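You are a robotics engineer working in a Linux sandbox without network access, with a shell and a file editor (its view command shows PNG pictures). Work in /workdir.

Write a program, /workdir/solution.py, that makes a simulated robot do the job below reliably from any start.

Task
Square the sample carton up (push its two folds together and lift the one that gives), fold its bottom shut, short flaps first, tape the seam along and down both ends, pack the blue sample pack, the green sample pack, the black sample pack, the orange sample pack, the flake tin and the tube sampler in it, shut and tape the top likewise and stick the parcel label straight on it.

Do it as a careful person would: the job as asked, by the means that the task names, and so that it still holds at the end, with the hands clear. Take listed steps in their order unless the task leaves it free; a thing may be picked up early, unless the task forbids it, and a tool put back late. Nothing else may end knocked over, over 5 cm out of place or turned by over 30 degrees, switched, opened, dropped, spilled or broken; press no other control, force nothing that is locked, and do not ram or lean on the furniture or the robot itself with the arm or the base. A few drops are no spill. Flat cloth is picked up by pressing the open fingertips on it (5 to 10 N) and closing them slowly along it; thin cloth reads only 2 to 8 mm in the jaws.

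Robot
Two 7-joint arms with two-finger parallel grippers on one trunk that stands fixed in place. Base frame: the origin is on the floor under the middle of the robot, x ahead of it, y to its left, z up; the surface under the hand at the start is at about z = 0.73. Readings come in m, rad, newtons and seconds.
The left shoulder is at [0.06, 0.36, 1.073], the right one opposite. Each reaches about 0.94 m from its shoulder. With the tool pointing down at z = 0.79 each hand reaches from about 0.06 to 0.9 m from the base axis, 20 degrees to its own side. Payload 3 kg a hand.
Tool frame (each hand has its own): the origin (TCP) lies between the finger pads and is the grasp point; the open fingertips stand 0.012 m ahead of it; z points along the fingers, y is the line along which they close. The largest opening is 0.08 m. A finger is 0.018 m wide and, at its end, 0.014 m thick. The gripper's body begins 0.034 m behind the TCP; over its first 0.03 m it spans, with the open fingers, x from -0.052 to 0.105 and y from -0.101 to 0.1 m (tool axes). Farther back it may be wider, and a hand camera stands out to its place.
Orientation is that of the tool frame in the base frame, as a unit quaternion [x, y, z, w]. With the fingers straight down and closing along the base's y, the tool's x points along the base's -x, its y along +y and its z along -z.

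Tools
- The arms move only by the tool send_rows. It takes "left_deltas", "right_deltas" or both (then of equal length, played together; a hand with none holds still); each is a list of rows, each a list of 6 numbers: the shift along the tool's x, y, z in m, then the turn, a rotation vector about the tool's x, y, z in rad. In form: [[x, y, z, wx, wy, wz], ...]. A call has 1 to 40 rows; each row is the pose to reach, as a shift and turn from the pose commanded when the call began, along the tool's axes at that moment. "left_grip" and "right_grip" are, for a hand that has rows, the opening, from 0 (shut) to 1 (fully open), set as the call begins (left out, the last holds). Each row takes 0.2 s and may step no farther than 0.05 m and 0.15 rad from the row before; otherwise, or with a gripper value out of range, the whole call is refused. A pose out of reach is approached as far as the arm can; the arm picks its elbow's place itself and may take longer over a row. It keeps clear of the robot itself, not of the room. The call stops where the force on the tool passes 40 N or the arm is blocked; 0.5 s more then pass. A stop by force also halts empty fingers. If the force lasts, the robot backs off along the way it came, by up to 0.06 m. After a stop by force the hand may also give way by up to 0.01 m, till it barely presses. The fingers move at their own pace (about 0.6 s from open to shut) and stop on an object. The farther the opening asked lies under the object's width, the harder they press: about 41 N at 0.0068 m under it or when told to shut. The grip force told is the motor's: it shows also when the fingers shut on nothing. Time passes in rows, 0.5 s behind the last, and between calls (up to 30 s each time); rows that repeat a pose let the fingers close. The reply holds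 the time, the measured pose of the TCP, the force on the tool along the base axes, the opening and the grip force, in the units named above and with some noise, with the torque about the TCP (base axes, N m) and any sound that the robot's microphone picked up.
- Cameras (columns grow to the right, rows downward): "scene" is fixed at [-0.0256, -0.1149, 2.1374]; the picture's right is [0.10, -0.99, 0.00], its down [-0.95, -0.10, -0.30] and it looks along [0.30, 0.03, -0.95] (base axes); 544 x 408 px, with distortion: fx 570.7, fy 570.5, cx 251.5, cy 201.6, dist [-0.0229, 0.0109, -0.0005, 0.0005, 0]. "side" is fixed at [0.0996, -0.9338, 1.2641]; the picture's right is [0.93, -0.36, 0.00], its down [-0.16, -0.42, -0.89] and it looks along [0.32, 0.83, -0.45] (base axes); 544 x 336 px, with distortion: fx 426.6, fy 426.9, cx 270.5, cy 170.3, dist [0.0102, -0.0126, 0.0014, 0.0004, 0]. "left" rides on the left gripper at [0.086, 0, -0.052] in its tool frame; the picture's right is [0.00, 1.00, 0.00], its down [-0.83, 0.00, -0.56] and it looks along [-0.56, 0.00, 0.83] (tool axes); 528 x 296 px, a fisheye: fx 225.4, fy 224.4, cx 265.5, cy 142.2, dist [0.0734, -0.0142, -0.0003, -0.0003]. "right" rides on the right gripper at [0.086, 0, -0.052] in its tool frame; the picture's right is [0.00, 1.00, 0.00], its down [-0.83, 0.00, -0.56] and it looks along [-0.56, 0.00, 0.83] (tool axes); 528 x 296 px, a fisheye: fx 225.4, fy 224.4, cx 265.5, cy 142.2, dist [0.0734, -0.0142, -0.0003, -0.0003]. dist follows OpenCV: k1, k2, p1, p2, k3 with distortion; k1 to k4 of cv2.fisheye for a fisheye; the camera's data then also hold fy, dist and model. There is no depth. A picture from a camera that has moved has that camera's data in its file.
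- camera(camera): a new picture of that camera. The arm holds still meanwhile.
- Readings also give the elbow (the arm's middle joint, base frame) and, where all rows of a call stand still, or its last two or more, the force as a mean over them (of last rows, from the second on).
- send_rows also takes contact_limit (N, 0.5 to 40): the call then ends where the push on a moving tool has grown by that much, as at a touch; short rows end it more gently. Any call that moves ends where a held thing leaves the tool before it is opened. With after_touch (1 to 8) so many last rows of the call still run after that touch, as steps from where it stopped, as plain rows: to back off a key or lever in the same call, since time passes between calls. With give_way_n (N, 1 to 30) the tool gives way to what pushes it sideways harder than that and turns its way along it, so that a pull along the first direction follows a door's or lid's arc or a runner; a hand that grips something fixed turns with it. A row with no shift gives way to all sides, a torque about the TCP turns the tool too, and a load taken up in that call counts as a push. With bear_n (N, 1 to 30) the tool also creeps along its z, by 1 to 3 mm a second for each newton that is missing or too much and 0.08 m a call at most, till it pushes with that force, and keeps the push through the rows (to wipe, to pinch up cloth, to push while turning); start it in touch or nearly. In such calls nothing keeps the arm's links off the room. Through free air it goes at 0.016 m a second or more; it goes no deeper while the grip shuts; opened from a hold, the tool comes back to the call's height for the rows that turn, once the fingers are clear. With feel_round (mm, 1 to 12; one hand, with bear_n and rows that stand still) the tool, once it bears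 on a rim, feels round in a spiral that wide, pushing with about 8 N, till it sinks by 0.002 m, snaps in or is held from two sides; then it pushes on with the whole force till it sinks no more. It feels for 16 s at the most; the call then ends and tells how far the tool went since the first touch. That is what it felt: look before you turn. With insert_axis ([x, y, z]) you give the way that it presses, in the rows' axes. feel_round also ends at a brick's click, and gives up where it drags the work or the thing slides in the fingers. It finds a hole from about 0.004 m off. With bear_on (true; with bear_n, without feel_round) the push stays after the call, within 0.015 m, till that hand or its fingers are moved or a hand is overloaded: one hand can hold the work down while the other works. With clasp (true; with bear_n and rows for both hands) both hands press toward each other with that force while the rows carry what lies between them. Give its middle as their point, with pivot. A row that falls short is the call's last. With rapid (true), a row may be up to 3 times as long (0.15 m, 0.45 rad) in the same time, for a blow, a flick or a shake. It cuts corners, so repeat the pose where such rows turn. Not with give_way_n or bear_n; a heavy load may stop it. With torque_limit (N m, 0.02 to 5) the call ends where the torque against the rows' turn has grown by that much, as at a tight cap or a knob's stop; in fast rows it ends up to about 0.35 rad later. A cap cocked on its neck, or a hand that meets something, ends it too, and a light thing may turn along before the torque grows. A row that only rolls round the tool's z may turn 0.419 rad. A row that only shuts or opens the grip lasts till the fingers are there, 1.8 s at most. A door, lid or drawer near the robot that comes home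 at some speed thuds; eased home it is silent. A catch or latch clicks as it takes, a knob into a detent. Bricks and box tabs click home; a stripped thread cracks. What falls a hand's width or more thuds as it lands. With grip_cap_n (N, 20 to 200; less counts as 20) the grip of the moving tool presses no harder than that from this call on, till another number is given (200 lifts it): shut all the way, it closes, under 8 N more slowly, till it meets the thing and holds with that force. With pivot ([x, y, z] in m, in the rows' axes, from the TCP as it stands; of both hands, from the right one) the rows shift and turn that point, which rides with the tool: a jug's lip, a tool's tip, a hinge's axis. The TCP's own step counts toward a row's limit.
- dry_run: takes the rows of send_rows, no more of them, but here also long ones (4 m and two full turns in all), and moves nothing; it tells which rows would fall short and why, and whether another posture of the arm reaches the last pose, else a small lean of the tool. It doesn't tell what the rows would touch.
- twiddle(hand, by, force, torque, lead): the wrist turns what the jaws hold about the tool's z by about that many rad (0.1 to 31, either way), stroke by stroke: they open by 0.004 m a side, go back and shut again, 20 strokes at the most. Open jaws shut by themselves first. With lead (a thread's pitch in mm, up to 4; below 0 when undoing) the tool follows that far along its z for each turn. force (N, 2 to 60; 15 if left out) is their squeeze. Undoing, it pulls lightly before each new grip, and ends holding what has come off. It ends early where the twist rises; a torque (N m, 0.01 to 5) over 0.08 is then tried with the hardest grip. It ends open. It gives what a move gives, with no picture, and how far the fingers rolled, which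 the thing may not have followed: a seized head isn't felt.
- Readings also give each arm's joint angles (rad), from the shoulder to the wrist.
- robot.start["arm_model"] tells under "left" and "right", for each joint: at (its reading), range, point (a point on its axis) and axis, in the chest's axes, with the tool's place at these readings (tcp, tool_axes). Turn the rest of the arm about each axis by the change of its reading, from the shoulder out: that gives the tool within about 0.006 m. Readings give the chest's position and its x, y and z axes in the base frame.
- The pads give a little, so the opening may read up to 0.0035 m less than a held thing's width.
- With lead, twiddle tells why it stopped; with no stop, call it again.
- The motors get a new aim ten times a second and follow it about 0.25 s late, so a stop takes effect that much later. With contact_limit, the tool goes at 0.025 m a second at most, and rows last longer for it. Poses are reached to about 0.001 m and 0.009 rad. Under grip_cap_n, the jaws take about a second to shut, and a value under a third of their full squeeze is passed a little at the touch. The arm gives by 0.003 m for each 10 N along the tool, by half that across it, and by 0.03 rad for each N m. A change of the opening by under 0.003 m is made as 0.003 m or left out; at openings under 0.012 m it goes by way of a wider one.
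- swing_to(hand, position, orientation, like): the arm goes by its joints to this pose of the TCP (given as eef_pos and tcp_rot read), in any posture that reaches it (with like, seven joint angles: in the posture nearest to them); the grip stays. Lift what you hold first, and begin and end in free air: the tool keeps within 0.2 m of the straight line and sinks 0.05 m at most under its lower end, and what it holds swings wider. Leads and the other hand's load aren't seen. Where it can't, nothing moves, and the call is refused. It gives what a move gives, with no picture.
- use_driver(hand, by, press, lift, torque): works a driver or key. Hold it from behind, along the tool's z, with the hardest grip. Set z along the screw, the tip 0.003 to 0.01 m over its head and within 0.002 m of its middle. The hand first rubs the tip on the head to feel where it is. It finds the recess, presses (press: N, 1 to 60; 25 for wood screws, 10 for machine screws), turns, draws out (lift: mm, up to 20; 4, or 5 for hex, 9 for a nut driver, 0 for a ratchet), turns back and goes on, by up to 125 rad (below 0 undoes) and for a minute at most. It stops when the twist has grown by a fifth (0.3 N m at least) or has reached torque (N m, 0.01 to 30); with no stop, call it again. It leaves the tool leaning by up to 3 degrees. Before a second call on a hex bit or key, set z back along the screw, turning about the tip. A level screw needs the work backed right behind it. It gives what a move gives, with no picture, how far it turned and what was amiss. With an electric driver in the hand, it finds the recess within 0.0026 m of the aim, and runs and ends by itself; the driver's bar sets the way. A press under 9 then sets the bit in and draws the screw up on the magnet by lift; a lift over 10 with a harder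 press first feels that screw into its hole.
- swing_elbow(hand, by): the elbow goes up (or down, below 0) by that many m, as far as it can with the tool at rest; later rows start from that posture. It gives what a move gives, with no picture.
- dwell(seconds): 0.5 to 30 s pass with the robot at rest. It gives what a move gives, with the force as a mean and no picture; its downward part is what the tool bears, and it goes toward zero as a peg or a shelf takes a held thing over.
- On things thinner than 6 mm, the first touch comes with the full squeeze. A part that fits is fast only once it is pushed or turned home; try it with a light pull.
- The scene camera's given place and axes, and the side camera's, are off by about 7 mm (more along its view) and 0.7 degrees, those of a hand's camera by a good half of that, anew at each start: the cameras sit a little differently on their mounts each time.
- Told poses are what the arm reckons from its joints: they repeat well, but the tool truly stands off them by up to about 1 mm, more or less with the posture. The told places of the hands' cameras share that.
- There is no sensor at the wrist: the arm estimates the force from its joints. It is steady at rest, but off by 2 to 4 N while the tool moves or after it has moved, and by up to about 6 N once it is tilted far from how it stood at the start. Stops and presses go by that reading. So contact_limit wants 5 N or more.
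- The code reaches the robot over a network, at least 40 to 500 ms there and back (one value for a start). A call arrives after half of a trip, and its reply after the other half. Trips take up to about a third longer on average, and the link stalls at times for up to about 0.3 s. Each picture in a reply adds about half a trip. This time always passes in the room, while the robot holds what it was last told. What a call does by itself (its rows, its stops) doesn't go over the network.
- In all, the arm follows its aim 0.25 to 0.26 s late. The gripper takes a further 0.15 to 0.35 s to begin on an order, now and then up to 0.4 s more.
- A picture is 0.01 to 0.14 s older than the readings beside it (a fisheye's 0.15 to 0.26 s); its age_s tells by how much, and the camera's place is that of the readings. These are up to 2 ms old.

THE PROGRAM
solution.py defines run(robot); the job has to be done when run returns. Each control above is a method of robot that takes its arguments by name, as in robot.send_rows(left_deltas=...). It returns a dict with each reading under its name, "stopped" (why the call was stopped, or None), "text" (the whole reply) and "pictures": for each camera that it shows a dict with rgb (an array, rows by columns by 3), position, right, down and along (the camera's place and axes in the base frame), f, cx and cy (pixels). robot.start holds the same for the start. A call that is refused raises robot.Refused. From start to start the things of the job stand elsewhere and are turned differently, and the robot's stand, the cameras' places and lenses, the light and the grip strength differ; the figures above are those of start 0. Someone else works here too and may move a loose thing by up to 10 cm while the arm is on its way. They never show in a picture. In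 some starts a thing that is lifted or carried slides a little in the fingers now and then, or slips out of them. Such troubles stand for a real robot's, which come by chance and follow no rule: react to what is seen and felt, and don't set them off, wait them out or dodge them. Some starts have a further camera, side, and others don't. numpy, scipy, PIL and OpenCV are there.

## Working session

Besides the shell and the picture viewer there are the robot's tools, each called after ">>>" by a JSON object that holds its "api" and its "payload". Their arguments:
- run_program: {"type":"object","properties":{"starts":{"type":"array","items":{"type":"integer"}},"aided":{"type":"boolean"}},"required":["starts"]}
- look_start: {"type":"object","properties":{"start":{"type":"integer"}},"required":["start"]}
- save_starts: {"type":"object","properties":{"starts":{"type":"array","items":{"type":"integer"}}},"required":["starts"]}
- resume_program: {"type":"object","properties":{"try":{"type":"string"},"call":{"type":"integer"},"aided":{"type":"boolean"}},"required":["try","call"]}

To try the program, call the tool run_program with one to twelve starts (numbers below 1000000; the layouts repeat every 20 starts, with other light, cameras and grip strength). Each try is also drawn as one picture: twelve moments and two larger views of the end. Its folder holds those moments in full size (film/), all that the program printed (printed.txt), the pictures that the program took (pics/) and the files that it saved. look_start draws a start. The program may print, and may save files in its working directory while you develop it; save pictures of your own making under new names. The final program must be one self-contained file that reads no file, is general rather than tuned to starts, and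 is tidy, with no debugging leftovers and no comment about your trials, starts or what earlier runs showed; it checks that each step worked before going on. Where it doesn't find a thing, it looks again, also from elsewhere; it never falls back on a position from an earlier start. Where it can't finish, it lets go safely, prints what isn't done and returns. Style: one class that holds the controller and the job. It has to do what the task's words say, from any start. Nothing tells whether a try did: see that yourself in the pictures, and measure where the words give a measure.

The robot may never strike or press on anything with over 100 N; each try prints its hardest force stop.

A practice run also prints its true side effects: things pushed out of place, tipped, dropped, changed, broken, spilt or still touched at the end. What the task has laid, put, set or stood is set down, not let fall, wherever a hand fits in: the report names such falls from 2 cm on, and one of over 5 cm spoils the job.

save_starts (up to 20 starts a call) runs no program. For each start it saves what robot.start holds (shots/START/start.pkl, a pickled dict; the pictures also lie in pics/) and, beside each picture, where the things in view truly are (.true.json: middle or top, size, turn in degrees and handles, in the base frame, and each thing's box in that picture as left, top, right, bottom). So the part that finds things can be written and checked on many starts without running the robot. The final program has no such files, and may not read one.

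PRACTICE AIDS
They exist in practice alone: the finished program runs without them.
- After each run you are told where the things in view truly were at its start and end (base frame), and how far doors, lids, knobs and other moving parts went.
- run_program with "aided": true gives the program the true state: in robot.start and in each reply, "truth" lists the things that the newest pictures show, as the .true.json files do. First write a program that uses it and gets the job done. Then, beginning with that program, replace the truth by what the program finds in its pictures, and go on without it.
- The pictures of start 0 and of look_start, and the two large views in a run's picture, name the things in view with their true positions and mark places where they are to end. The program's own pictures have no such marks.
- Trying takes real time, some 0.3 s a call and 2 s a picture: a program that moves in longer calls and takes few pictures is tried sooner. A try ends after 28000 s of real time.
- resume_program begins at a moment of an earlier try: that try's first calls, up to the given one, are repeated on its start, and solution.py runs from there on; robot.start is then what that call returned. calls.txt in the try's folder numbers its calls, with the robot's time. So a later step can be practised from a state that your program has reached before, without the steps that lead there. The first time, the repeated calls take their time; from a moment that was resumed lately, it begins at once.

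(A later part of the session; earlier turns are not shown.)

>>> {"api": "run_program", "payload": {"starts": [4,12,17,8,13,5], "aided": true}}

```text
start 4: the program ran to its end; ended at 20 s after 18 calls; force stops 0; side effects: none; picture: runs/034_start4/film.png
truly, at the start (base frame, m): sample carton middle [0.516, -0.125, 0.732], turned 178.0 degrees; sample pack middle [0.309, 0.193, 0.752], turned 3.0 degrees; sample carton inside top [0.518, -0.08, 0.813], turned 178.0 degrees; sample pack middle [0.396, 0.198, 0.752], turned 3.0 degrees; sample pack middle [0.484, 0.203, 0.752], turned 3.0 degrees; sample pack middle [0.572, 0.208, 0.752], turned 3.0 degrees; flake tin middle [0.354, 0.317, 0.753], turned -87.0 degrees; tube sampler middle [0.503, 0.326, 0.757], turned -87.0 degrees; parcel label middle [0.439, -0.508, 0.805], turned -93.0 degrees; sample carton left top flap middle [0.548, -0.214, 0.738], turned to 0.0 degrees (shut 90.0, open 0.0); sample carton left wall middle [0.551, -0.126, 0.738], turned to 2.0 degrees (shut 90.0, open 0.0); sample board middle [0.437, 0.252, 0.735], turned -87.0 degrees; sample carton front top flap middle [0.513, -0.216, 0.732], turned to 0.0 degrees (shut 90.0, open 0.0); sample carton left bottom flap middle [0.554, -0.039, 0.738], turned to 0.0 degrees (shut 90.0, open 0.0); carton leaflet middle [0.777, 0.061, 0.863], turned -93.0 degrees; muslin middle [0.613, 0.49, 0.752], its own corners [[0.62, 0.526, 0.731], [0.713, 0.522, 0.75], [0.549, 0.49, 0.772], [0.479, 0.506, 0.735]], 20% lying open
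truly, at the end (base frame, m): sample pack middle [0.309, 0.193, 0.752], turned 3.0 degrees; sample carton inside top [0.518, -0.08, 0.813], turned 178.0 degrees; sample pack middle [0.396, 0.198, 0.752], turned 3.0 degrees; sample pack middle [0.484, 0.203, 0.752], turned 3.0 degrees; sample pack middle [0.572, 0.208, 0.752], turned 3.0 degrees; flake tin middle [0.354, 0.317, 0.753], turned -87.0 degrees; tube sampler middle [0.503, 0.326, 0.757], turned -87.0 degrees; parcel label middle [0.439, -0.508, 0.805], turned -93.0 degrees; red tape gun middle [0.418, -0.323, 0.759], turned 2.0 degrees; sample carton back top flap middle [0.353, -0.211, 0.741], turned to 0.0 degrees (shut 90.0, open 0.0); sample carton back bottom flap middle [0.36, -0.028, 0.741], turned to 0.0 degrees (shut 90.0, open 0.0); sample carton back wall middle [0.357, -0.119, 0.741], turned to 178.0 degrees (shut 90.0, open 0.0); sample carton front top flap middle [0.513, -0.216, 0.732], turned to 0.0 degrees (shut 90.0, open 0.0); sample carton right bottom flap middle [0.325, -0.031, 0.735], turned to -0.0 degrees (shut 90.0, open 0.0); sample carton left top flap middle [0.548, -0.214, 0.738], turned to 0.0 degrees (shut 90.0, open 0.0); sample carton front bottom flap middle [0.52, -0.034, 0.732], turned to 0.0 degrees (shut 90.0, open 0.0)
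truly, parts that move: sample carton left top flap turns from 90 (shut) to 0 (open) degrees: 0 at the start, 0 to 0 on the way, 0 at the end; sample carton left wall turns from 90 (shut) to 0 (open) degrees: 2 at the start, 2 to 2 on the way, 2 at the end; sample carton front top flap turns from 90 (shut) to 0 (open) degrees: 0 at the start, 0 to 0 on the way, 0 at the end; sample carton left bottom flap turns from 90 (shut) to 0 (open) degrees: 0 at the start, 0 to 0 on the way, 0 at the end; sample carton back top flap turns from 90 (shut) to 0 (open) degrees: 0 at the start, 0 to 0 on the way, 0 at the end; sample carton back bottom flap turns from 90 (shut) to 0 (open) degrees: 0 at the start, 0 to 0 on the way, 0 at the end; sample carton right bottom flap turns from 90 (shut) to 0 (open) degrees: -0 at the start, -0 to -0 on the way, -0 at the end; sample carton right top flap turns from 90 (shut) to 0 (open) degrees: -0 at the start, -0 to -0 on the way, -0 at the end

start 12: the program ran to its end; ended at 22 s after 18 calls; force stops 0; side effects: none; picture: runs/034_start12/film.png
truly, at the start (base frame, m): sample carton middle [0.507, 0.053, 0.732], turned -103.0 degrees; sample pack middle [0.343, 0.264, 0.752], turned -1.0 degrees; sample carton inside top [0.464, 0.063, 0.813], turned -103.0 degrees; sample pack middle [0.431, 0.262, 0.752], turned -1.0 degrees; sample pack middle [0.519, 0.26, 0.752], turned -1.0 degrees; sample pack middle [0.607, 0.258, 0.752], turned -1.0 degrees; flake tin middle [0.398, 0.384, 0.753], turned -91.0 degrees; tube sampler middle [0.548, 0.381, 0.757], turned -91.0 degrees; parcel label middle [0.509, -0.457, 0.805], turned -94.0 degrees; sample board middle [0.476, 0.313, 0.735], turned -91.0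 degrees; sample carton back top flap middle [0.561, -0.123, 0.741], turned to 0.0 degrees (shut 90.0, open 0.0); sample carton back wall middle [0.472, -0.103, 0.741], turned to 178.0 degrees (shut 90.0, open 0.0); sample carton front top flap middle [0.596, 0.032, 0.732], turned to 0.0 degrees (shut 90.0, open 0.0); red tape gun middle [0.456, -0.29, 0.759], turned -6.0 degrees; sample carton left top flap middle [0.6, 0.068, 0.738], turned to 0.0 degrees (shut 90.0, open 0.0); muslin middle [0.663, 0.54, 0.752], its own corners [[0.67, 0.576, 0.731], [0.764, 0.572, 0.75], [0.599, 0.54, 0.772], [0.529, 0.556, 0.735]], 20% lying open
truly, at the end (base frame, m): sample carton middle [0.507, 0.053, 0.732], turned -103.0 degrees; sample pack middle [0.343, 0.264, 0.752], turned -1.0 degrees; sample carton inside top [0.464, 0.063, 0.813], turned -103.0 degrees; sample pack middle [0.431, 0.262, 0.752], turned -1.0 degrees; sample pack middle [0.519, 0.26, 0.752], turned -1.0 degrees; sample pack middle [0.607, 0.258, 0.752], turned -1.0 degrees; flake tin middle [0.398, 0.384, 0.753], turned -91.0 degrees; tube sampler middle [0.548, 0.381, 0.757], turned -91.0 degrees; parcel label middle [0.509, -0.457, 0.805], turned -94.0 degrees; sample carton left bottom flap middle [0.43, 0.106, 0.738], turned to 0.0 degrees (shut 90.0, open 0.0); red tape gun middle [0.456, -0.29, 0.759], turned -6.0 degrees; sample carton left wall middle [0.515, 0.087, 0.738], turned to 2.0 degrees (shut 90.0, open 0.0); sample carton back wall middle [0.472, -0.103, 0.741], turned to 178.0 degrees (shut 90.0, open 0.0); sample carton front bottom flap middle [0.418, 0.073, 0.732], turned to 0.0 degrees (shut 90.0, open 0.0); sample carton back top flap middle [0.561, -0.123, 0.741], turned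 to 0.0 degrees (shut 90.0, open 0.0); sample carton right bottom flap middle [0.379, -0.118, 0.735], turned to -0.0 degrees (shut 90.0, open 0.0)
truly, parts that move: sample carton back top flap turns from 90 (shut) to 0 (open) degrees: 0 at the start, 0 to 0 on the way, 0 at the end; sample carton back wall turns from 90 (shut) to 0 (open) degrees: 178 at the start, 178 to 178 on the way, 178 at the end; sample carton front top flap turns from 90 (shut) to 0 (open) degrees: 0 at the start, 0 to 0 on the way, 0 at the end; sample carton left top flap turns from 90 (shut) to 0 (open) degrees: 0 at the start, 0 to 0 on the way, 0 at the end; sample carton left bottom flap turns from 90 (shut) to 0 (open) degrees: 0 at the start, 0 to 0 on the way, 0 at the end; sample carton front bottom flap turns from 90 (shut) to 0 (open) degrees: 0 at the start, 0 to 0 on the way, 0 at the end; sample carton left wall turns from 90 (shut) to 0 (open) degrees: 2 at the start, 2 to 2 on the way, 2 at the end; sample carton right bottom flap turns from 90 (shut) to 0 (open) degrees: -0 at the start, -0 to -0 on the way, -0 at the end

start 17: the program ran to its end; ended at 20 s after 18 calls; force stops 0; side effects: none; picture: runs/034_start17/film.png
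truly, at the start (base frame, m): sample carton middle [0.611, 0.047, 0.732], turned -71.0 degrees; sample pack middle [0.509, 0.255, 0.752], turned 2.0 degrees; sample carton inside top [0.569, 0.032, 0.813], turned -71.0 degrees; sample pack middle [0.597, 0.258, 0.752], turned 2.0 degrees; sample pack middle [0.684, 0.262, 0.752], turned 2.0 degrees; sample pack middle [0.772, 0.266, 0.752], turned 2.0 degrees; flake tin middle [0.556, 0.379, 0.753], turned -88.0 degrees; tube sampler middle [0.705, 0.385, 0.757], turned -88.0 degrees; parcel label middle [0.68, -0.464, 0.805], turned -91.0 degrees; sample carton back bottom flap middle [0.577, -0.134, 0.741], turned to 0.0 degrees (shut 90.0, open 0.0); sample carton back wall middle [0.663, -0.105, 0.741], turned to 178.0 degrees (shut 90.0, open 0.0); sample board middle [0.638, 0.312, 0.735], turned -88.0 degrees; sample carton front bottom flap middle [0.525, 0.017, 0.732], turned to 0.0 degrees (shut 90.0, open 0.0); sample carton back top flap middle [0.749, -0.075, 0.741], turned to 0.0 degrees (shut 90.0, open 0.0); sample carton left bottom flap middle [0.517, 0.051, 0.738], turned to 0.0 degrees (shut 90.0, open 0.0); red tape gun middle [0.698, -0.286, 0.759], turned 0.0 degrees
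truly, at the end (base frame, m): sample carton middle [0.611, 0.047, 0.732], turned -71.0 degrees; sample pack middle [0.509, 0.255, 0.752], turned 2.0 degrees; sample carton inside top [0.569, 0.032, 0.813], turned -71.0 degrees; sample pack middle [0.597, 0.258, 0.752], turned 2.0 degrees; sample pack middle [0.684, 0.262, 0.752], turned 2.0 degrees; sample pack middle [0.772, 0.266, 0.752], turned 2.0 degrees; flake tin middle [0.556, 0.379, 0.753], turned -88.0 degrees; tube sampler middle [0.705, 0.385, 0.757], turned -88.0 degrees; parcel label middle [0.68, -0.464, 0.805], turned -91.0 degrees; sample carton left wall middle [0.599, 0.08, 0.738], turned to 2.0 degrees (shut 90.0, open 0.0); sample carton left top flap middle [0.682, 0.108, 0.738], turned to 0.0 degrees (shut 90.0, open 0.0); red tape gun middle [0.698, -0.286, 0.759], turned 0.0 degrees; sample carton back wall middle [0.663, -0.105, 0.741], turned to 178.0 degrees (shut 90.0, open 0.0); sample carton back bottom flap middle [0.577, -0.134, 0.741], turned to 0.0 degrees (shut 90.0, open 0.0); sample carton front top flap middle [0.697, 0.076, 0.732], turned to 0.0 degrees (shut 90.0, open 0.0); sample carton left bottom flap middle [0.517, 0.051, 0.738], turned to 0.0 degrees (shut 90.0, open 0.0)
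truly, parts that move: sample carton back bottom flap turns from 90 (shut) to 0 (open) degrees: 0 at the start, 0 to 0 on the way, 0 at the end; sample carton back wall turns from 90 (shut) to 0 (open) degrees: 178 at the start, 178 to 178 on the way, 178 at the end; sample carton front bottom flap turns from 90 (shut) to 0 (open) degrees: 0 at the start, 0 to 0 on the way, 0 at the end; sample carton back top flap turns from 90 (shut) to 0 (open) degrees: 0 at the start, 0 to 0 on the way, 0 at the end; sample carton left bottom flap turns from 90 (shut) to 0 (open) degrees: 0 at the start, 0 to 0 on the way, 0 at the end; sample carton left top flap turns from 90 (shut) to 0 (open) degrees: 0 at the start, 0 to 0 on the way, 0 at the end; sample carton left wall turns from 90 (shut) to 0 (open) degrees: 2 at the start, 2 to 2 on the way, 2 at the end; sample carton right bottom flap turns from 90 (shut) to 0 (open) degrees: -0 at the start, -0 to -0 on the way, -0 at the end

start 8: the program ran to its end; ended at 25 s after 18 calls; force stops 0; side effects: none; picture: runs/034_start8/film.png
truly, at the start (base frame, m): sample carton middle [0.394, -0.003, 0.732], turned -78.0 degrees; sample pack middle [0.248, 0.223, 0.752], turned -1.0 degrees; sample carton inside top [0.351, -0.013, 0.813], turned -78.0 degrees; sample pack middle [0.336, 0.221, 0.752], turned -1.0 degrees; sample pack middle [0.424, 0.219, 0.752], turned -1.0 degrees; sample pack middle [0.512, 0.217, 0.752], turned -1.0 degrees; flake tin middle [0.303, 0.344, 0.753], turned -91.0 degrees; tube sampler middle [0.453, 0.34, 0.757], turned -91.0 degrees; parcel label middle [0.431, -0.507, 0.805], turned -92.0 degrees; sample carton back top flap middle [0.517, -0.141, 0.741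], turned to 0.0 degrees (shut 90.0, open 0.0); carton leaflet middle [0.725, 0.002, 0.863], turned -77.0 degrees; sample carton right top flap middle [0.52, -0.176, 0.735], turned to -0.0 degrees (shut 90.0, open 0.0); sample carton back wall middle [0.427, -0.16, 0.741], turned to 178.0 degrees (shut 90.0, open 0.0); sample carton front top flap middle [0.484, 0.015, 0.732], turned to 0.0 degrees (shut 90.0, open 0.0); sample carton left top flap middle [0.473, 0.049, 0.738], turned to 0.0 degrees (shut 90.0, open 0.0); sample board middle [0.381, 0.272, 0.735], turned -91.0 degrees
truly, at the end (base frame, m): sample carton middle [0.394, -0.003, 0.732], turned -78.0 degrees; sample pack middle [0.248, 0.223, 0.752], turned -1.0 degrees; sample carton inside top [0.351, -0.013, 0.813], turned -78.0 degrees; sample pack middle [0.336, 0.221, 0.752], turned -1.0 degrees; sample pack middle [0.424, 0.219, 0.752], turned -1.0 degrees; sample pack middle [0.512, 0.217, 0.752], turned -1.0 degrees; flake tin middle [0.303, 0.344, 0.753], turned -91.0 degrees; tube sampler middle [0.453, 0.34, 0.757], turned -91.0 degrees; parcel label middle [0.431, -0.507, 0.805], turned -92.0 degrees; sample carton left wall middle [0.387, 0.031, 0.738], turned to 2.0 degrees (shut 90.0, open 0.0); red tape gun middle [0.362, -0.339, 0.759], turned -10.0 degrees; sample carton back wall middle [0.427, -0.16, 0.741], turned to 178.0 degrees (shut 90.0, open 0.0); sample carton back bottom flap middle [0.338, -0.179, 0.741], turned to 0.0 degrees (shut 90.0, open 0.0); sample carton right bottom flap middle [0.349, -0.212, 0.735], turned to -0.0 degrees (shut 90.0, open 0.0); sample carton left top flap middle [0.473, 0.049, 0.738], turned to 0.0 degrees (shut 90.0, open 0.0); sample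 carton left bottom flap middle [0.302, 0.013, 0.738], turned to 0.0 degrees (shut 90.0, open 0.0)
truly, parts that move: sample carton back top flap turns from 90 (shut) to 0 (open) degrees: 0 at the start, 0 to 0 on the way, 0 at the end; sample carton right top flap turns from 90 (shut) to 0 (open) degrees: -0 at the start, -0 to -0 on the way, -0 at the end; sample carton back wall turns from 90 (shut) to 0 (open) degrees: 178 at the start, 178 to 178 on the way, 178 at the end; sample carton front top flap turns from 90 (shut) to 0 (open) degrees: 0 at the start, 0 to 0 on the way, 0 at the end; sample carton left top flap turns from 90 (shut) to 0 (open) degrees: 0 at the start, 0 to 0 on the way, 0 at the end; sample carton right bottom flap turns from 90 (shut) to 0 (open) degrees: -0 at the start, -0 to -0 on the way, -0 at the end; sample carton left wall turns from 90 (shut) to 0 (open) degrees: 2 at the start, 2 to 2 on the way, 2 at the end; sample carton left bottom flap turns from 90 (shut) to 0 (open) degrees: 0 at the start, 0 to 0 on the way, 0 at the end

start 13: the program ran to its end; ended at 20 s after 18 calls; force stops 0; side effects: none; picture: runs/034_start13/film.png
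truly, at the start (base frame, m): sample carton middle [0.479, 0.118, 0.732], turned -85.0 degrees; sample pack middle [0.366, 0.325, 0.752], turned -2.0 degrees; sample carton inside top [0.435, 0.114, 0.813], turned -85.0 degrees; sample pack middle [0.454, 0.322, 0.752], turned -2.0 degrees; sample pack middle [0.542, 0.318, 0.752], turned -2.0 degrees; sample pack middle [0.63, 0.315, 0.752], turned -2.0 degrees; flake tin middle [0.423, 0.445, 0.753], turned -92.0 degrees; tube sampler middle [0.573, 0.439, 0.757], turned -92.0 degrees; parcel label middle [0.5, -0.42, 0.805], turned -90.0 degrees; carton leaflet middle [0.803, 0.048, 0.863], turned -92.0 degrees; sample carton back top flap middle [0.585, -0.033, 0.741], turned to 0.0 degrees (shut 90.0, open 0.0); sample carton back wall middle [0.494, -0.041, 0.741], turned to 178.0 degrees (shut 90.0, open 0.0); sample board middle [0.5, 0.372, 0.735], turned -92.0 degrees; sample carton front top flap middle [0.57, 0.126, 0.732], turned to 0.0 degrees (shut 90.0, open 0.0); sample carton left top flap middle [0.563, 0.161, 0.738], turned to 0.0 degrees (shut 90.0, open 0.0); sample carton back bottom flap middle [0.403, -0.049, 0.741], turned to 0.0 degrees (shut 90.0, open 0.0)
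truly, at the end (base frame, m): sample carton middle [0.479, 0.118, 0.732], turned -85.0 degrees; sample pack middle [0.366, 0.325, 0.752], turned -2.0 degrees; sample carton inside top [0.435, 0.114, 0.813], turned -85.0 degrees; sample pack middle [0.454, 0.322, 0.752], turned -2.0 degrees; sample pack middle [0.542, 0.318, 0.752], turned -2.0 degrees; sample pack middle [0.63, 0.315, 0.752], turned -2.0 degrees; flake tin middle [0.423, 0.445, 0.753], turned -92.0 degrees; tube sampler middle [0.573, 0.439, 0.757], turned -92.0 degrees; parcel label middle [0.5, -0.42, 0.805], turned -90.0 degrees; sample carton left wall middle [0.476, 0.153, 0.738], turned to 2.0 degrees (shut 90.0, open 0.0); sample carton left bottom flap middle [0.389, 0.145, 0.738], turned to 0.0 degrees (shut 90.0, open 0.0); red tape gun middle [0.481, -0.266, 0.759], turned 1.0 degrees; sample carton back wall middle [0.494, -0.041, 0.741], turned to 178.0 degrees (shut 90.0, open 0.0); sample carton front bottom flap middle [0.388, 0.11, 0.732], turned to 0.0 degrees (shut 90.0, open 0.0); sample carton back bottom flap middle [0.403, -0.049, 0.741], turned to 0.0 degrees (shut 90.0, open 0.0); sample carton left top flap middle [0.563, 0.161, 0.738], turned to 0.0 degrees (shut 90.0, open 0.0)
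truly, parts that move: sample carton back top flap turns from 90 (shut) to 0 (open) degrees: 0 at the start, 0 to 0 on the way, 0 at the end; sample carton back wall turns from 90 (shut) to 0 (open) degrees: 178 at the start, 178 to 178 on the way, 178 at the end; sample carton front top flap turns from 90 (shut) to 0 (open) degrees: 0 at the start, 0 to 0 on the way, 0 at the end; sample carton left top flap turns from 90 (shut) to 0 (open) degrees: 0 at the start, 0 to 0 on the way, 0 at the end; sample carton back bottom flap turns from 90 (shut) to 0 (open) degrees: 0 at the start, 0 to 0 on the way, 0 at the end; sample carton left bottom flap turns from 90 (shut) to 0 (open) degrees: 0 at the start, 0 to 0 on the way, 0 at the end; sample carton left wall turns from 90 (shut) to 0 (open) degrees: 2 at the start, 2 to 2 on the way, 2 at the end; sample carton front bottom flap turns from 90 (shut) to 0 (open) degrees: 0 at the start, 0 to 0 on the way, 0 at the end

start 5: the program ran to its end; ended at 23 s after 18 calls; force stops 0; side effects: none; picture: runs/034_start5/film.png
truly, at the start (base frame, m): sample carton middle [0.396, -0.05, 0.732], turned -84.0 degrees; sample pack middle [0.249, 0.154, 0.752], turned 2.0 degrees; sample carton inside top [0.352, -0.055, 0.813], turned -84.0 degrees; sample pack middle [0.337, 0.157, 0.752], turned 2.0 degrees; sample pack middle [0.425, 0.16, 0.752], turned 2.0 degrees; sample pack middle [0.513, 0.163, 0.752], turned 2.0 degrees; flake tin middle [0.297, 0.278, 0.753], turned -88.0 degrees; tube sampler middle [0.447, 0.283, 0.757], turned -88.0 degrees; parcel label middle [0.43, -0.56, 0.805], turned -88.0 degrees; sample carton back top flap middle [0.504, -0.199, 0.741], turned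 to 0.0 degrees (shut 90.0, open 0.0); sample carton back wall middle [0.413, -0.209, 0.741], turned to 178.0 degrees (shut 90.0, open 0.0); carton leaflet middle [0.697, -0.02, 0.863], turned -87.0 degrees; sample carton front top flap middle [0.487, -0.04, 0.732], turned to 0.0 degrees (shut 90.0, open 0.0); sample carton left top flap middle [0.479, -0.006, 0.738], turned to 0.0 degrees (shut 90.0, open 0.0); sample carton back bottom flap middle [0.322, -0.218, 0.741], turned to 0.0 degrees (shut 90.0, open 0.0); muslin middle [0.563, 0.44, 0.752], its own corners [[0.57, 0.476, 0.731], [0.663, 0.472, 0.75], [0.499, 0.44, 0.772], [0.429, 0.456, 0.735]], 20% lying open
truly, at the end (base frame, m): sample carton middle [0.396, -0.05, 0.732], turned -84.0 degrees; sample pack middle [0.249, 0.154, 0.752], turned 2.0 degrees; sample carton inside top [0.352, -0.055, 0.813], turned -84.0 degrees; sample pack middle [0.337, 0.157, 0.752], turned 2.0 degrees; sample pack middle [0.425, 0.16, 0.752], turned 2.0 degrees; sample pack middle [0.513, 0.163, 0.752], turned 2.0 degrees; flake tin middle [0.297, 0.278, 0.753], turned -88.0 degrees; tube sampler middle [0.447, 0.283, 0.757], turned -88.0 degrees; parcel label middle [0.43, -0.56, 0.805], turned -88.0 degrees; sample carton left wall middle [0.392, -0.015, 0.738], turned to 2.0 degrees (shut 90.0, open 0.0); sample carton back wall middle [0.413, -0.209, 0.741], turned to 178.0 degrees (shut 90.0, open 0.0); red tape gun middle [0.396, -0.407, 0.759], turned 1.0 degrees; sample carton left bottom flap middle [0.305, -0.024, 0.738], turned to 0.0 degrees (shut 90.0, open 0.0); sample carton back bottom flap middle [0.322, -0.218, 0.741], turned to 0.0 degrees (shut 90.0, open 0.0); sample carton left top flap middle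 [0.479, -0.006, 0.738], turned to 0.0 degrees (shut 90.0, open 0.0); sample carton front bottom flap middle [0.305, -0.059, 0.732], turned to 0.0 degrees (shut 90.0, open 0.0)
truly, parts that move: sample carton back top flap turns from 90 (shut) to 0 (open) degrees: 0 at the start, 0 to 0 on the way, 0 at the end; sample carton back wall turns from 90 (shut) to 0 (open) degrees: 178 at the start, 178 to 178 on the way, 178 at the end; sample carton front top flap turns from 90 (shut) to 0 (open) degrees: 0 at the start, 0 to 0 on the way, 0 at the end; sample carton left top flap turns from 90 (shut) to 0 (open) degrees: 0 at the start, 0 to 0 on the way, 0 at the end; sample carton back bottom flap turns from 90 (shut) to 0 (open) degrees: 0 at the start, 0 to 0 on the way, 0 at the end; sample carton left bottom flap turns from 90 (shut) to 0 (open) degrees: 0 at the start, 0 to 0 on the way, 0 at the end; sample carton left wall turns from 90 (shut) to 0 (open) degrees: 2 at the start, 2 to 2 on the way, 2 at the end; sample carton right bottom flap turns from 90 (shut) to 0 (open) degrees: -0 at the start, -0 to -0 on the way, -0 at the end
```

```bash
cd /workdir
python - <<'E'
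import pickle,cv2,numpy as np
S=pickle.load(open('runs/034_start12/survey.pkl','rb'))['shots']
I={(t,c):p['rgb'][...,::-1] for t,c,p,_ in S}
rows=[np.hstack([I[t,c] for t in ts]) for c in('left','right') for ts in((0,1,2),)]+[np.hstack([I[3,'left'],I[3,'right'],I['c','right']])]
cv2.imwrite('v/m.png',np.vstack(rows)); print({k:(v if k!='rgb' else v.shape) for k,v in S[3][2].items()})
E
```

```text
{'position': array([ 0.3213, -0.3962,  1.0078]), 'right': array([-4.2e-03,  1.0e+00, -6.0e-04]), 'down': array([0.8276, 0.0038, 0.5613]), 'along': array([ 0.5613,  0.0018, -0.8276]), 'f': 225.4, 'cx': 265.5, 'cy': 142.2, 'fy': 224.4, 'dist': array([ 0.0734, -0.0142, -0.0003, -0.0003]), 'model': 'fisheye', 'age_s': 0.168, 'rgb': (296, 528, 3)}
```

View /workdir/v/m.png

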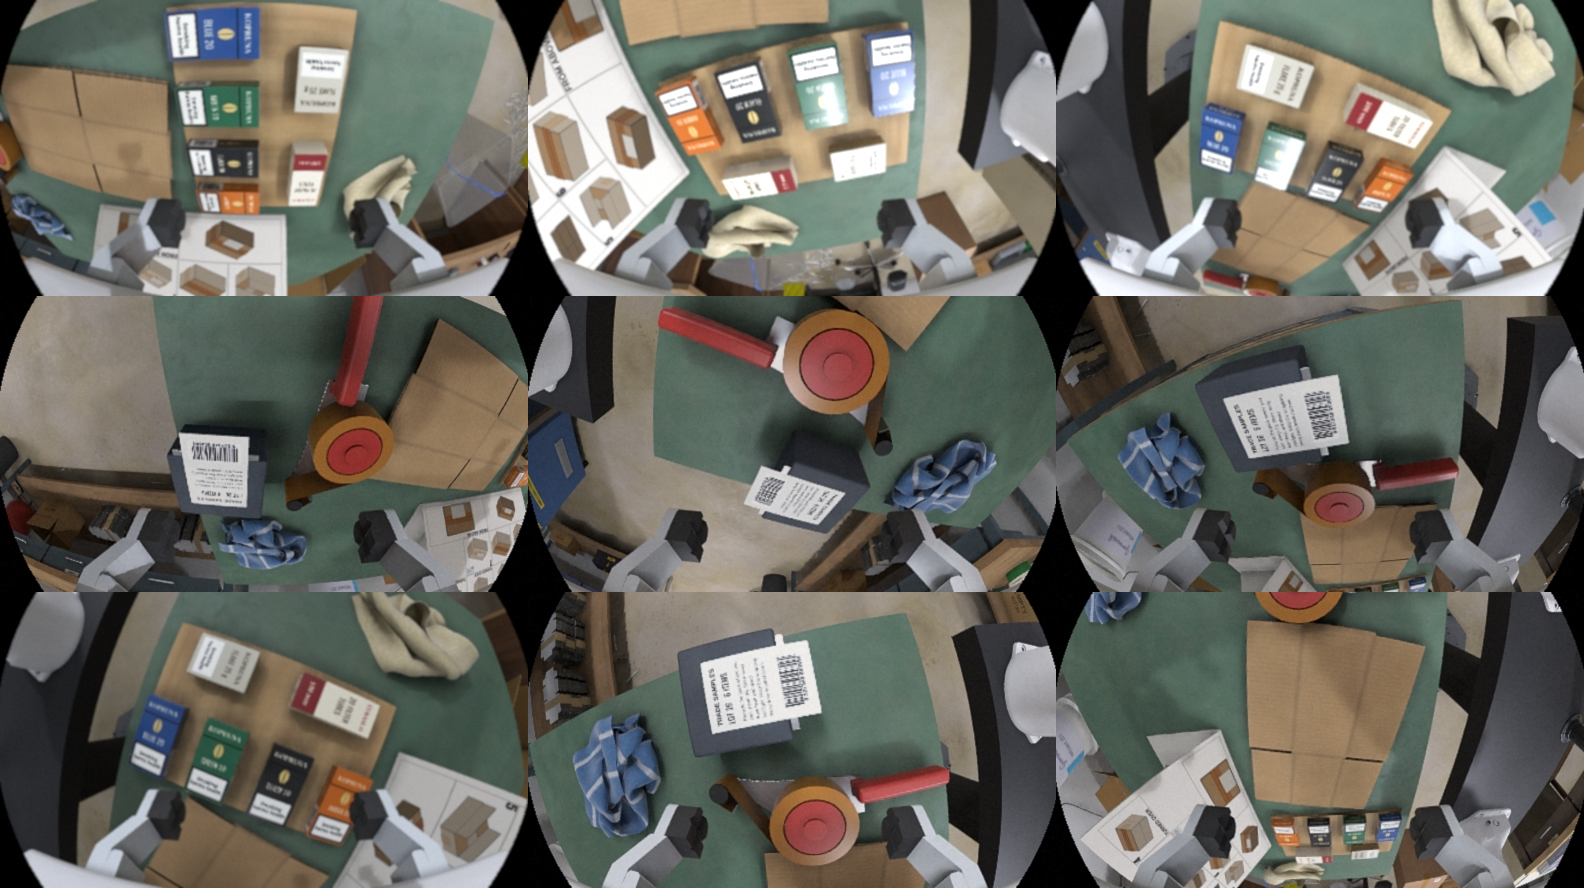

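```bash
cd /workdir; ls dev; cat dev/base.py dev/h1.py dev/cam.py
```

```text
base.py
bk.py
cam.py
e1.py
e10.py
e11.py
e12.py
e13.py
e14.py
e15.py
e16.py
e17.py
e18.py
e19.py
e2.py
e20.py
e21.py
e22.py
e23.py
e24.py
e25.py
e26.py
e27.py
e3.py
e4.py
e5.py
e6.py
e7.py
e8.py
e9.py
h1.py
kin.py
mk.sh
mont.py
off.py
import numpy as np, cv2, json, pickle, time
from scipy.spatial.transform import Rotation as Rot
np.set_printoptions(precision=4, suppress=True, linewidth=200)
X,Y,Z=np.eye(3)
def V(*a): return np.array(a,float)
def unit(v):
    v=np.asarray(v,float); return v/np.linalg.norm(v)
def rot(axis,deg): return Rot.from_rotvec(unit(axis)*np.radians(deg)).as_matrix()
def rv(R): return Rot.from_matrix(R).as_rotvec()
def frame(z,x=None,y=None):
    z=unit(z)
    if x is not None:
        x=np.asarray(x,float); x=unit(x-z*(x@z)); y=np.cross(z,x)
    else:
        y=np.asarray(y,float); y=unit(y-z*(y@z)); x=np.cross(y,z)
    return np.column_stack([x,y,z])
DOWN=frame(-Z,x=-X)
CAM_P=V(0.086,0,-0.052); CAM_R=np.column_stack([[0,1,0],[-0.828,0,-0.5607],[-0.5607,0,0.828]])
class B:
    def __init__(s,robot):
        s.r=robot; s.last=robot.start; s.cmd={}; s.n=0; s.truth={}
        for h in('left','right'): s.sync(h)
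        s.take(robot.start)
    def take(s,o):
        s.last={**s.last,**o}
        odd=[l for l in o.get('text','').split('\n') if l and not l.startswith(('t:','left_','right_','chest','taken','right joints','left joints','truth','stops so far'))]
        if odd: print('   !',' / '.join(odd)[:260])
        for t in (o.get('truth') or []):
            if isinstance(t,dict): s.truth[t['name']]=t
        return o
    def pose(s,h): return np.array(s.last[h+'_eef_pos']),Rot.from_quat(s.last[h+'_tcp_rot']).as_matrix()
    def force(s,h): return np.array(s.last[h+'_ft_force'])
    def sync(s,h): s.cmd[h]=s.pose(h)
    def path(s,h,way,step,turn):
        p,R=s.cmd[h]; out=[]
        for p1,R1 in way:
            p1=p if p1 is None else np.asarray(p1,float); R1=R if R1 is None else R1
            w=rv(R.T@R1); n=max(1,int(np.ceil(max(np.linalg.norm(p1-p)/step,np.linalg.norm(w)/turn)-1e-9)))
            out+=[(p+(p1-p)*k/n,R@Rot.from_rotvec(w*k/n).as_matrix()) for k in range(1,n+1)]
            p,R=p1,R1
        return out
    def play(s,paths,grips={},**kw):
        n=max(len(p) for p in paths.values())
        paths={h:p+[p[-1]]*(n-len(p)) for h,p in paths.items()}
        for i in range(0,n,40):
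            a=dict(kw)
            for h,P in paths.items():
                p0,R0=s.cmd[h]
                a[h+'_deltas']=[[*map(float,R0.T@(p-p0)),*map(float,rv(R0.T@R))] for p,R in P[i:i+40]]
                if grips.get(h) is not None: a[h+'_grip']=float(grips[h])
            o=s.take(s.r.send_rows(**a))
            if 'out of reach' in o['text']:
                raise RuntimeError('short '+o['text'][-300:])
            if o['stopped'] or 'bear_n' in kw or 'give_way_n' in kw:
                for h in paths: s.sync(h)
                if o['stopped']:
                    return o
            else:
                for h,P in paths.items(): s.cmd[h]=P[i:i+40][-1]
        return o
    def go(s,h,p=None,R=None,grip=None,step=0.04,turn=0.13,hold=0,**kw):
        P=s.path(h,[(p,R)],step,turn); return s.play({h:P+[P[-1]]*hold},{h:grip},**kw)
    def way(s,h,way,grip=None,step=0.04,turn=0.13,hold=0,**kw):
        P=s.path(h,way,step,turn); return s.play({h:P+[P[-1]]*hold},{h:grip},**kw)
    def both(s,wl,wr,gl=None,gr=None,step=0.04,turn=0.13,hold=0,**kw):
        P={'left':s.path('left',wl,step,turn),'right':s.path('right',wr,step,turn)}
        n=max(map(len,P.values()))+hold
        return s.play({h:p+[p[-1]]*(n-len(p)) for h,p in P.items()},{'left':gl,'right':gr},**kw)
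    def grip(s,h,g,n=4,**kw): return s.play({h:[s.cmd[h]]*n},{h:g},**kw)
    def swing(s,h,p,R,**kw):
        o=s.take(s.r.swing_to(hand=h,position=[float(v) for v in p],orientation=[float(v) for v in Rot.from_matrix(R).as_quat()],**kw)); s.sync(h); return o
    def campose(s,eye,target,down):
        z=unit(np.subtract(target,eye)); C=frame(z,y=down); R=C@CAM_R.T
        u,_,vt=np.linalg.svd(R); R=u@vt
        return np.asarray(eye)-R@CAM_P,R
    def pic(s,c,name=None):
        o=s.take(s.r.camera(camera=c)); p=o['pictures'][c]; s.n+=1
        pickle.dump({'pic':p,'read':{k:v for k,v in s.last.items() if k not in('pictures','text')}},open(f'p_{name or s.n}.pkl','wb'))
        cv2.imwrite(f'p_{name or s.n}.png',p['rgb'][...,::-1]); return p
    def rep(s,tag,hs=('left','right')):
        print(tag,'t=%.1f'%s.last['t'],*[f"| {h[0]} p{s.pose(h)[0]} err{(s.pose(h)[0]-s.cmd[h][0])*1000} {np.degrees(np.linalg.norm(rv(s.pose(h)[1].T@s.cmd[h][1]))):.1f}d F{s.force(h)} o{s.last[h+'_opening']:.4f}" for h in hs])
    def tr(s,*keys):
        print('  TR',[(n.replace('sample carton','c'),t.get('now',None) if 'now' in t else (t.get('centre',t.get('top')),t.get('yaw'),t.get('tilt'))) for n,t in s.truth.items() if any(k in n for k in keys)])
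    def T(s,name):
        for t in s.last.get('truth') or []:
            if t['name']==name or t['name']=='sample carton '+name: return t
    def ang(s):
        return ' '.join('%s=%.0f'%(''.join(w[0] if w!='bottom' and w!='back' else w[:2] for w in t['name'].split()[2:]),t['now']) for t in sorted(s.last.get('truth') or [],key=lambda t:t['name']) if 'now' in t)

    def box(s):
        c=s.T('sample carton'); w=s.T('back wall')
        return c,w
def lean(d,deg,cam):
    t=np.radians(deg); return frame(-Z*np.cos(t)-unit(d)*np.sin(t),x=cam)
def tcp(tip,R): return tip-R[:,2]*0.012,R
def carton(b):
    for cam in('side','scene','left','right'):
        b.pic(cam,'tmp'); c=b.T('sample carton'); i=b.T('inside')
        if c and i: break
    o=V(*i['top'][:2],c['centre'][2]); a=np.radians(c['yaw']); e=V(np.cos(a),np.sin(a),0)
    if e[1]+e[0]<0: e=-e
    return o+Z*0.0505,e,np.cross(Z,e)
def side(o,d,pts,ln):
    R=lean(d,ln,d); return [tcp(o+d*s+Z*z,R) for s,z in pts]
def arc(w,ths,r=0.05): return [(w-r*np.sin(t)+0.013*np.cos(t),0.004+r*np.cos(t)+0.006*np.sin(t)) for t in np.radians(ths)]
ROL=V(0.234,-0.033,0); PG=V(0.044,0,-0.002)
def gunpose(rol,f,pitch):
    G=rot(np.cross(Z,f),pitch)@np.column_stack([f,Z,np.cross(f,Z)]); return rol+G@(PG-ROL),G@frame(-Z,x=-X)
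def tapes(b): return [t for t in b.last.get('truth') or [] if 'tape' in t['name']]
def project(pic,P):
    P=np.asarray(P,float)-pic['position']
    x,y,z=P@pic['right'],P@pic['down'],P@pic['along']
    k=pic.get('dist',np.zeros(5))
    if pic.get('model')=='fisheye':
        r=np.hypot(x,y)+1e-12; t=np.arctan2(r,z); t2=t*t
        s=t*(1+t2*(k[0]+t2*(k[1]+t2*(k[2]+t2*k[3]))))/r; u,v=x*s,y*s
    else:
        a,b=x/z,y/z; r2=a*a+b*b; s=1+r2*(k[0]+r2*(k[1]+r2*k[4]))
        u=a*s+2*k[2]*a*b+k[3]*(r2+2*a*a); v=b*s+k[2]*(r2+2*b*b)+2*k[3]*a*b
    return np.stack([pic['cx']+pic['f']*u,pic['cy']+pic.get('fy',pic['f'])*v],-1)
def ray(pic,uv):
    K=np.array([[pic['f'],0,pic['cx']],[0,pic.get('fy',pic['f']),pic['cy']],[0,0,1]]); uv=np.asarray(uv,float).reshape(-1,1,2)
    n=(cv2.fisheye.undistortPoints(uv,K,np.array(pic['dist'],float)) if pic.get('model')=='fisheye' else cv2.undistortPoints(uv,K,np.array(pic['dist'],float)))[:,0]
    d=n[:,:1]*pic['right']+n[:,1:]*pic['down']+pic['along']; return d/np.linalg.norm(d,axis=1,keepdims=True)
def onz(pic,uv,z):
    d=ray(pic,uv); return pic['position']+d*((z-pic['position'][2])/d[:,2:])
def plan(pic,o,ax,ay,nx,ny,res):
    g=np.asarray(o)+np.arange(nx)[None,:,None]*res*np.asarray(ax)+np.arange(ny)[:,None,None]*res*np.asarray(ay)
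    uv=project(pic,g).astype(np.float32); return cv2.remap(pic['rgb'],uv[...,0],uv[...,1],cv2.INTER_CUBIC)
```

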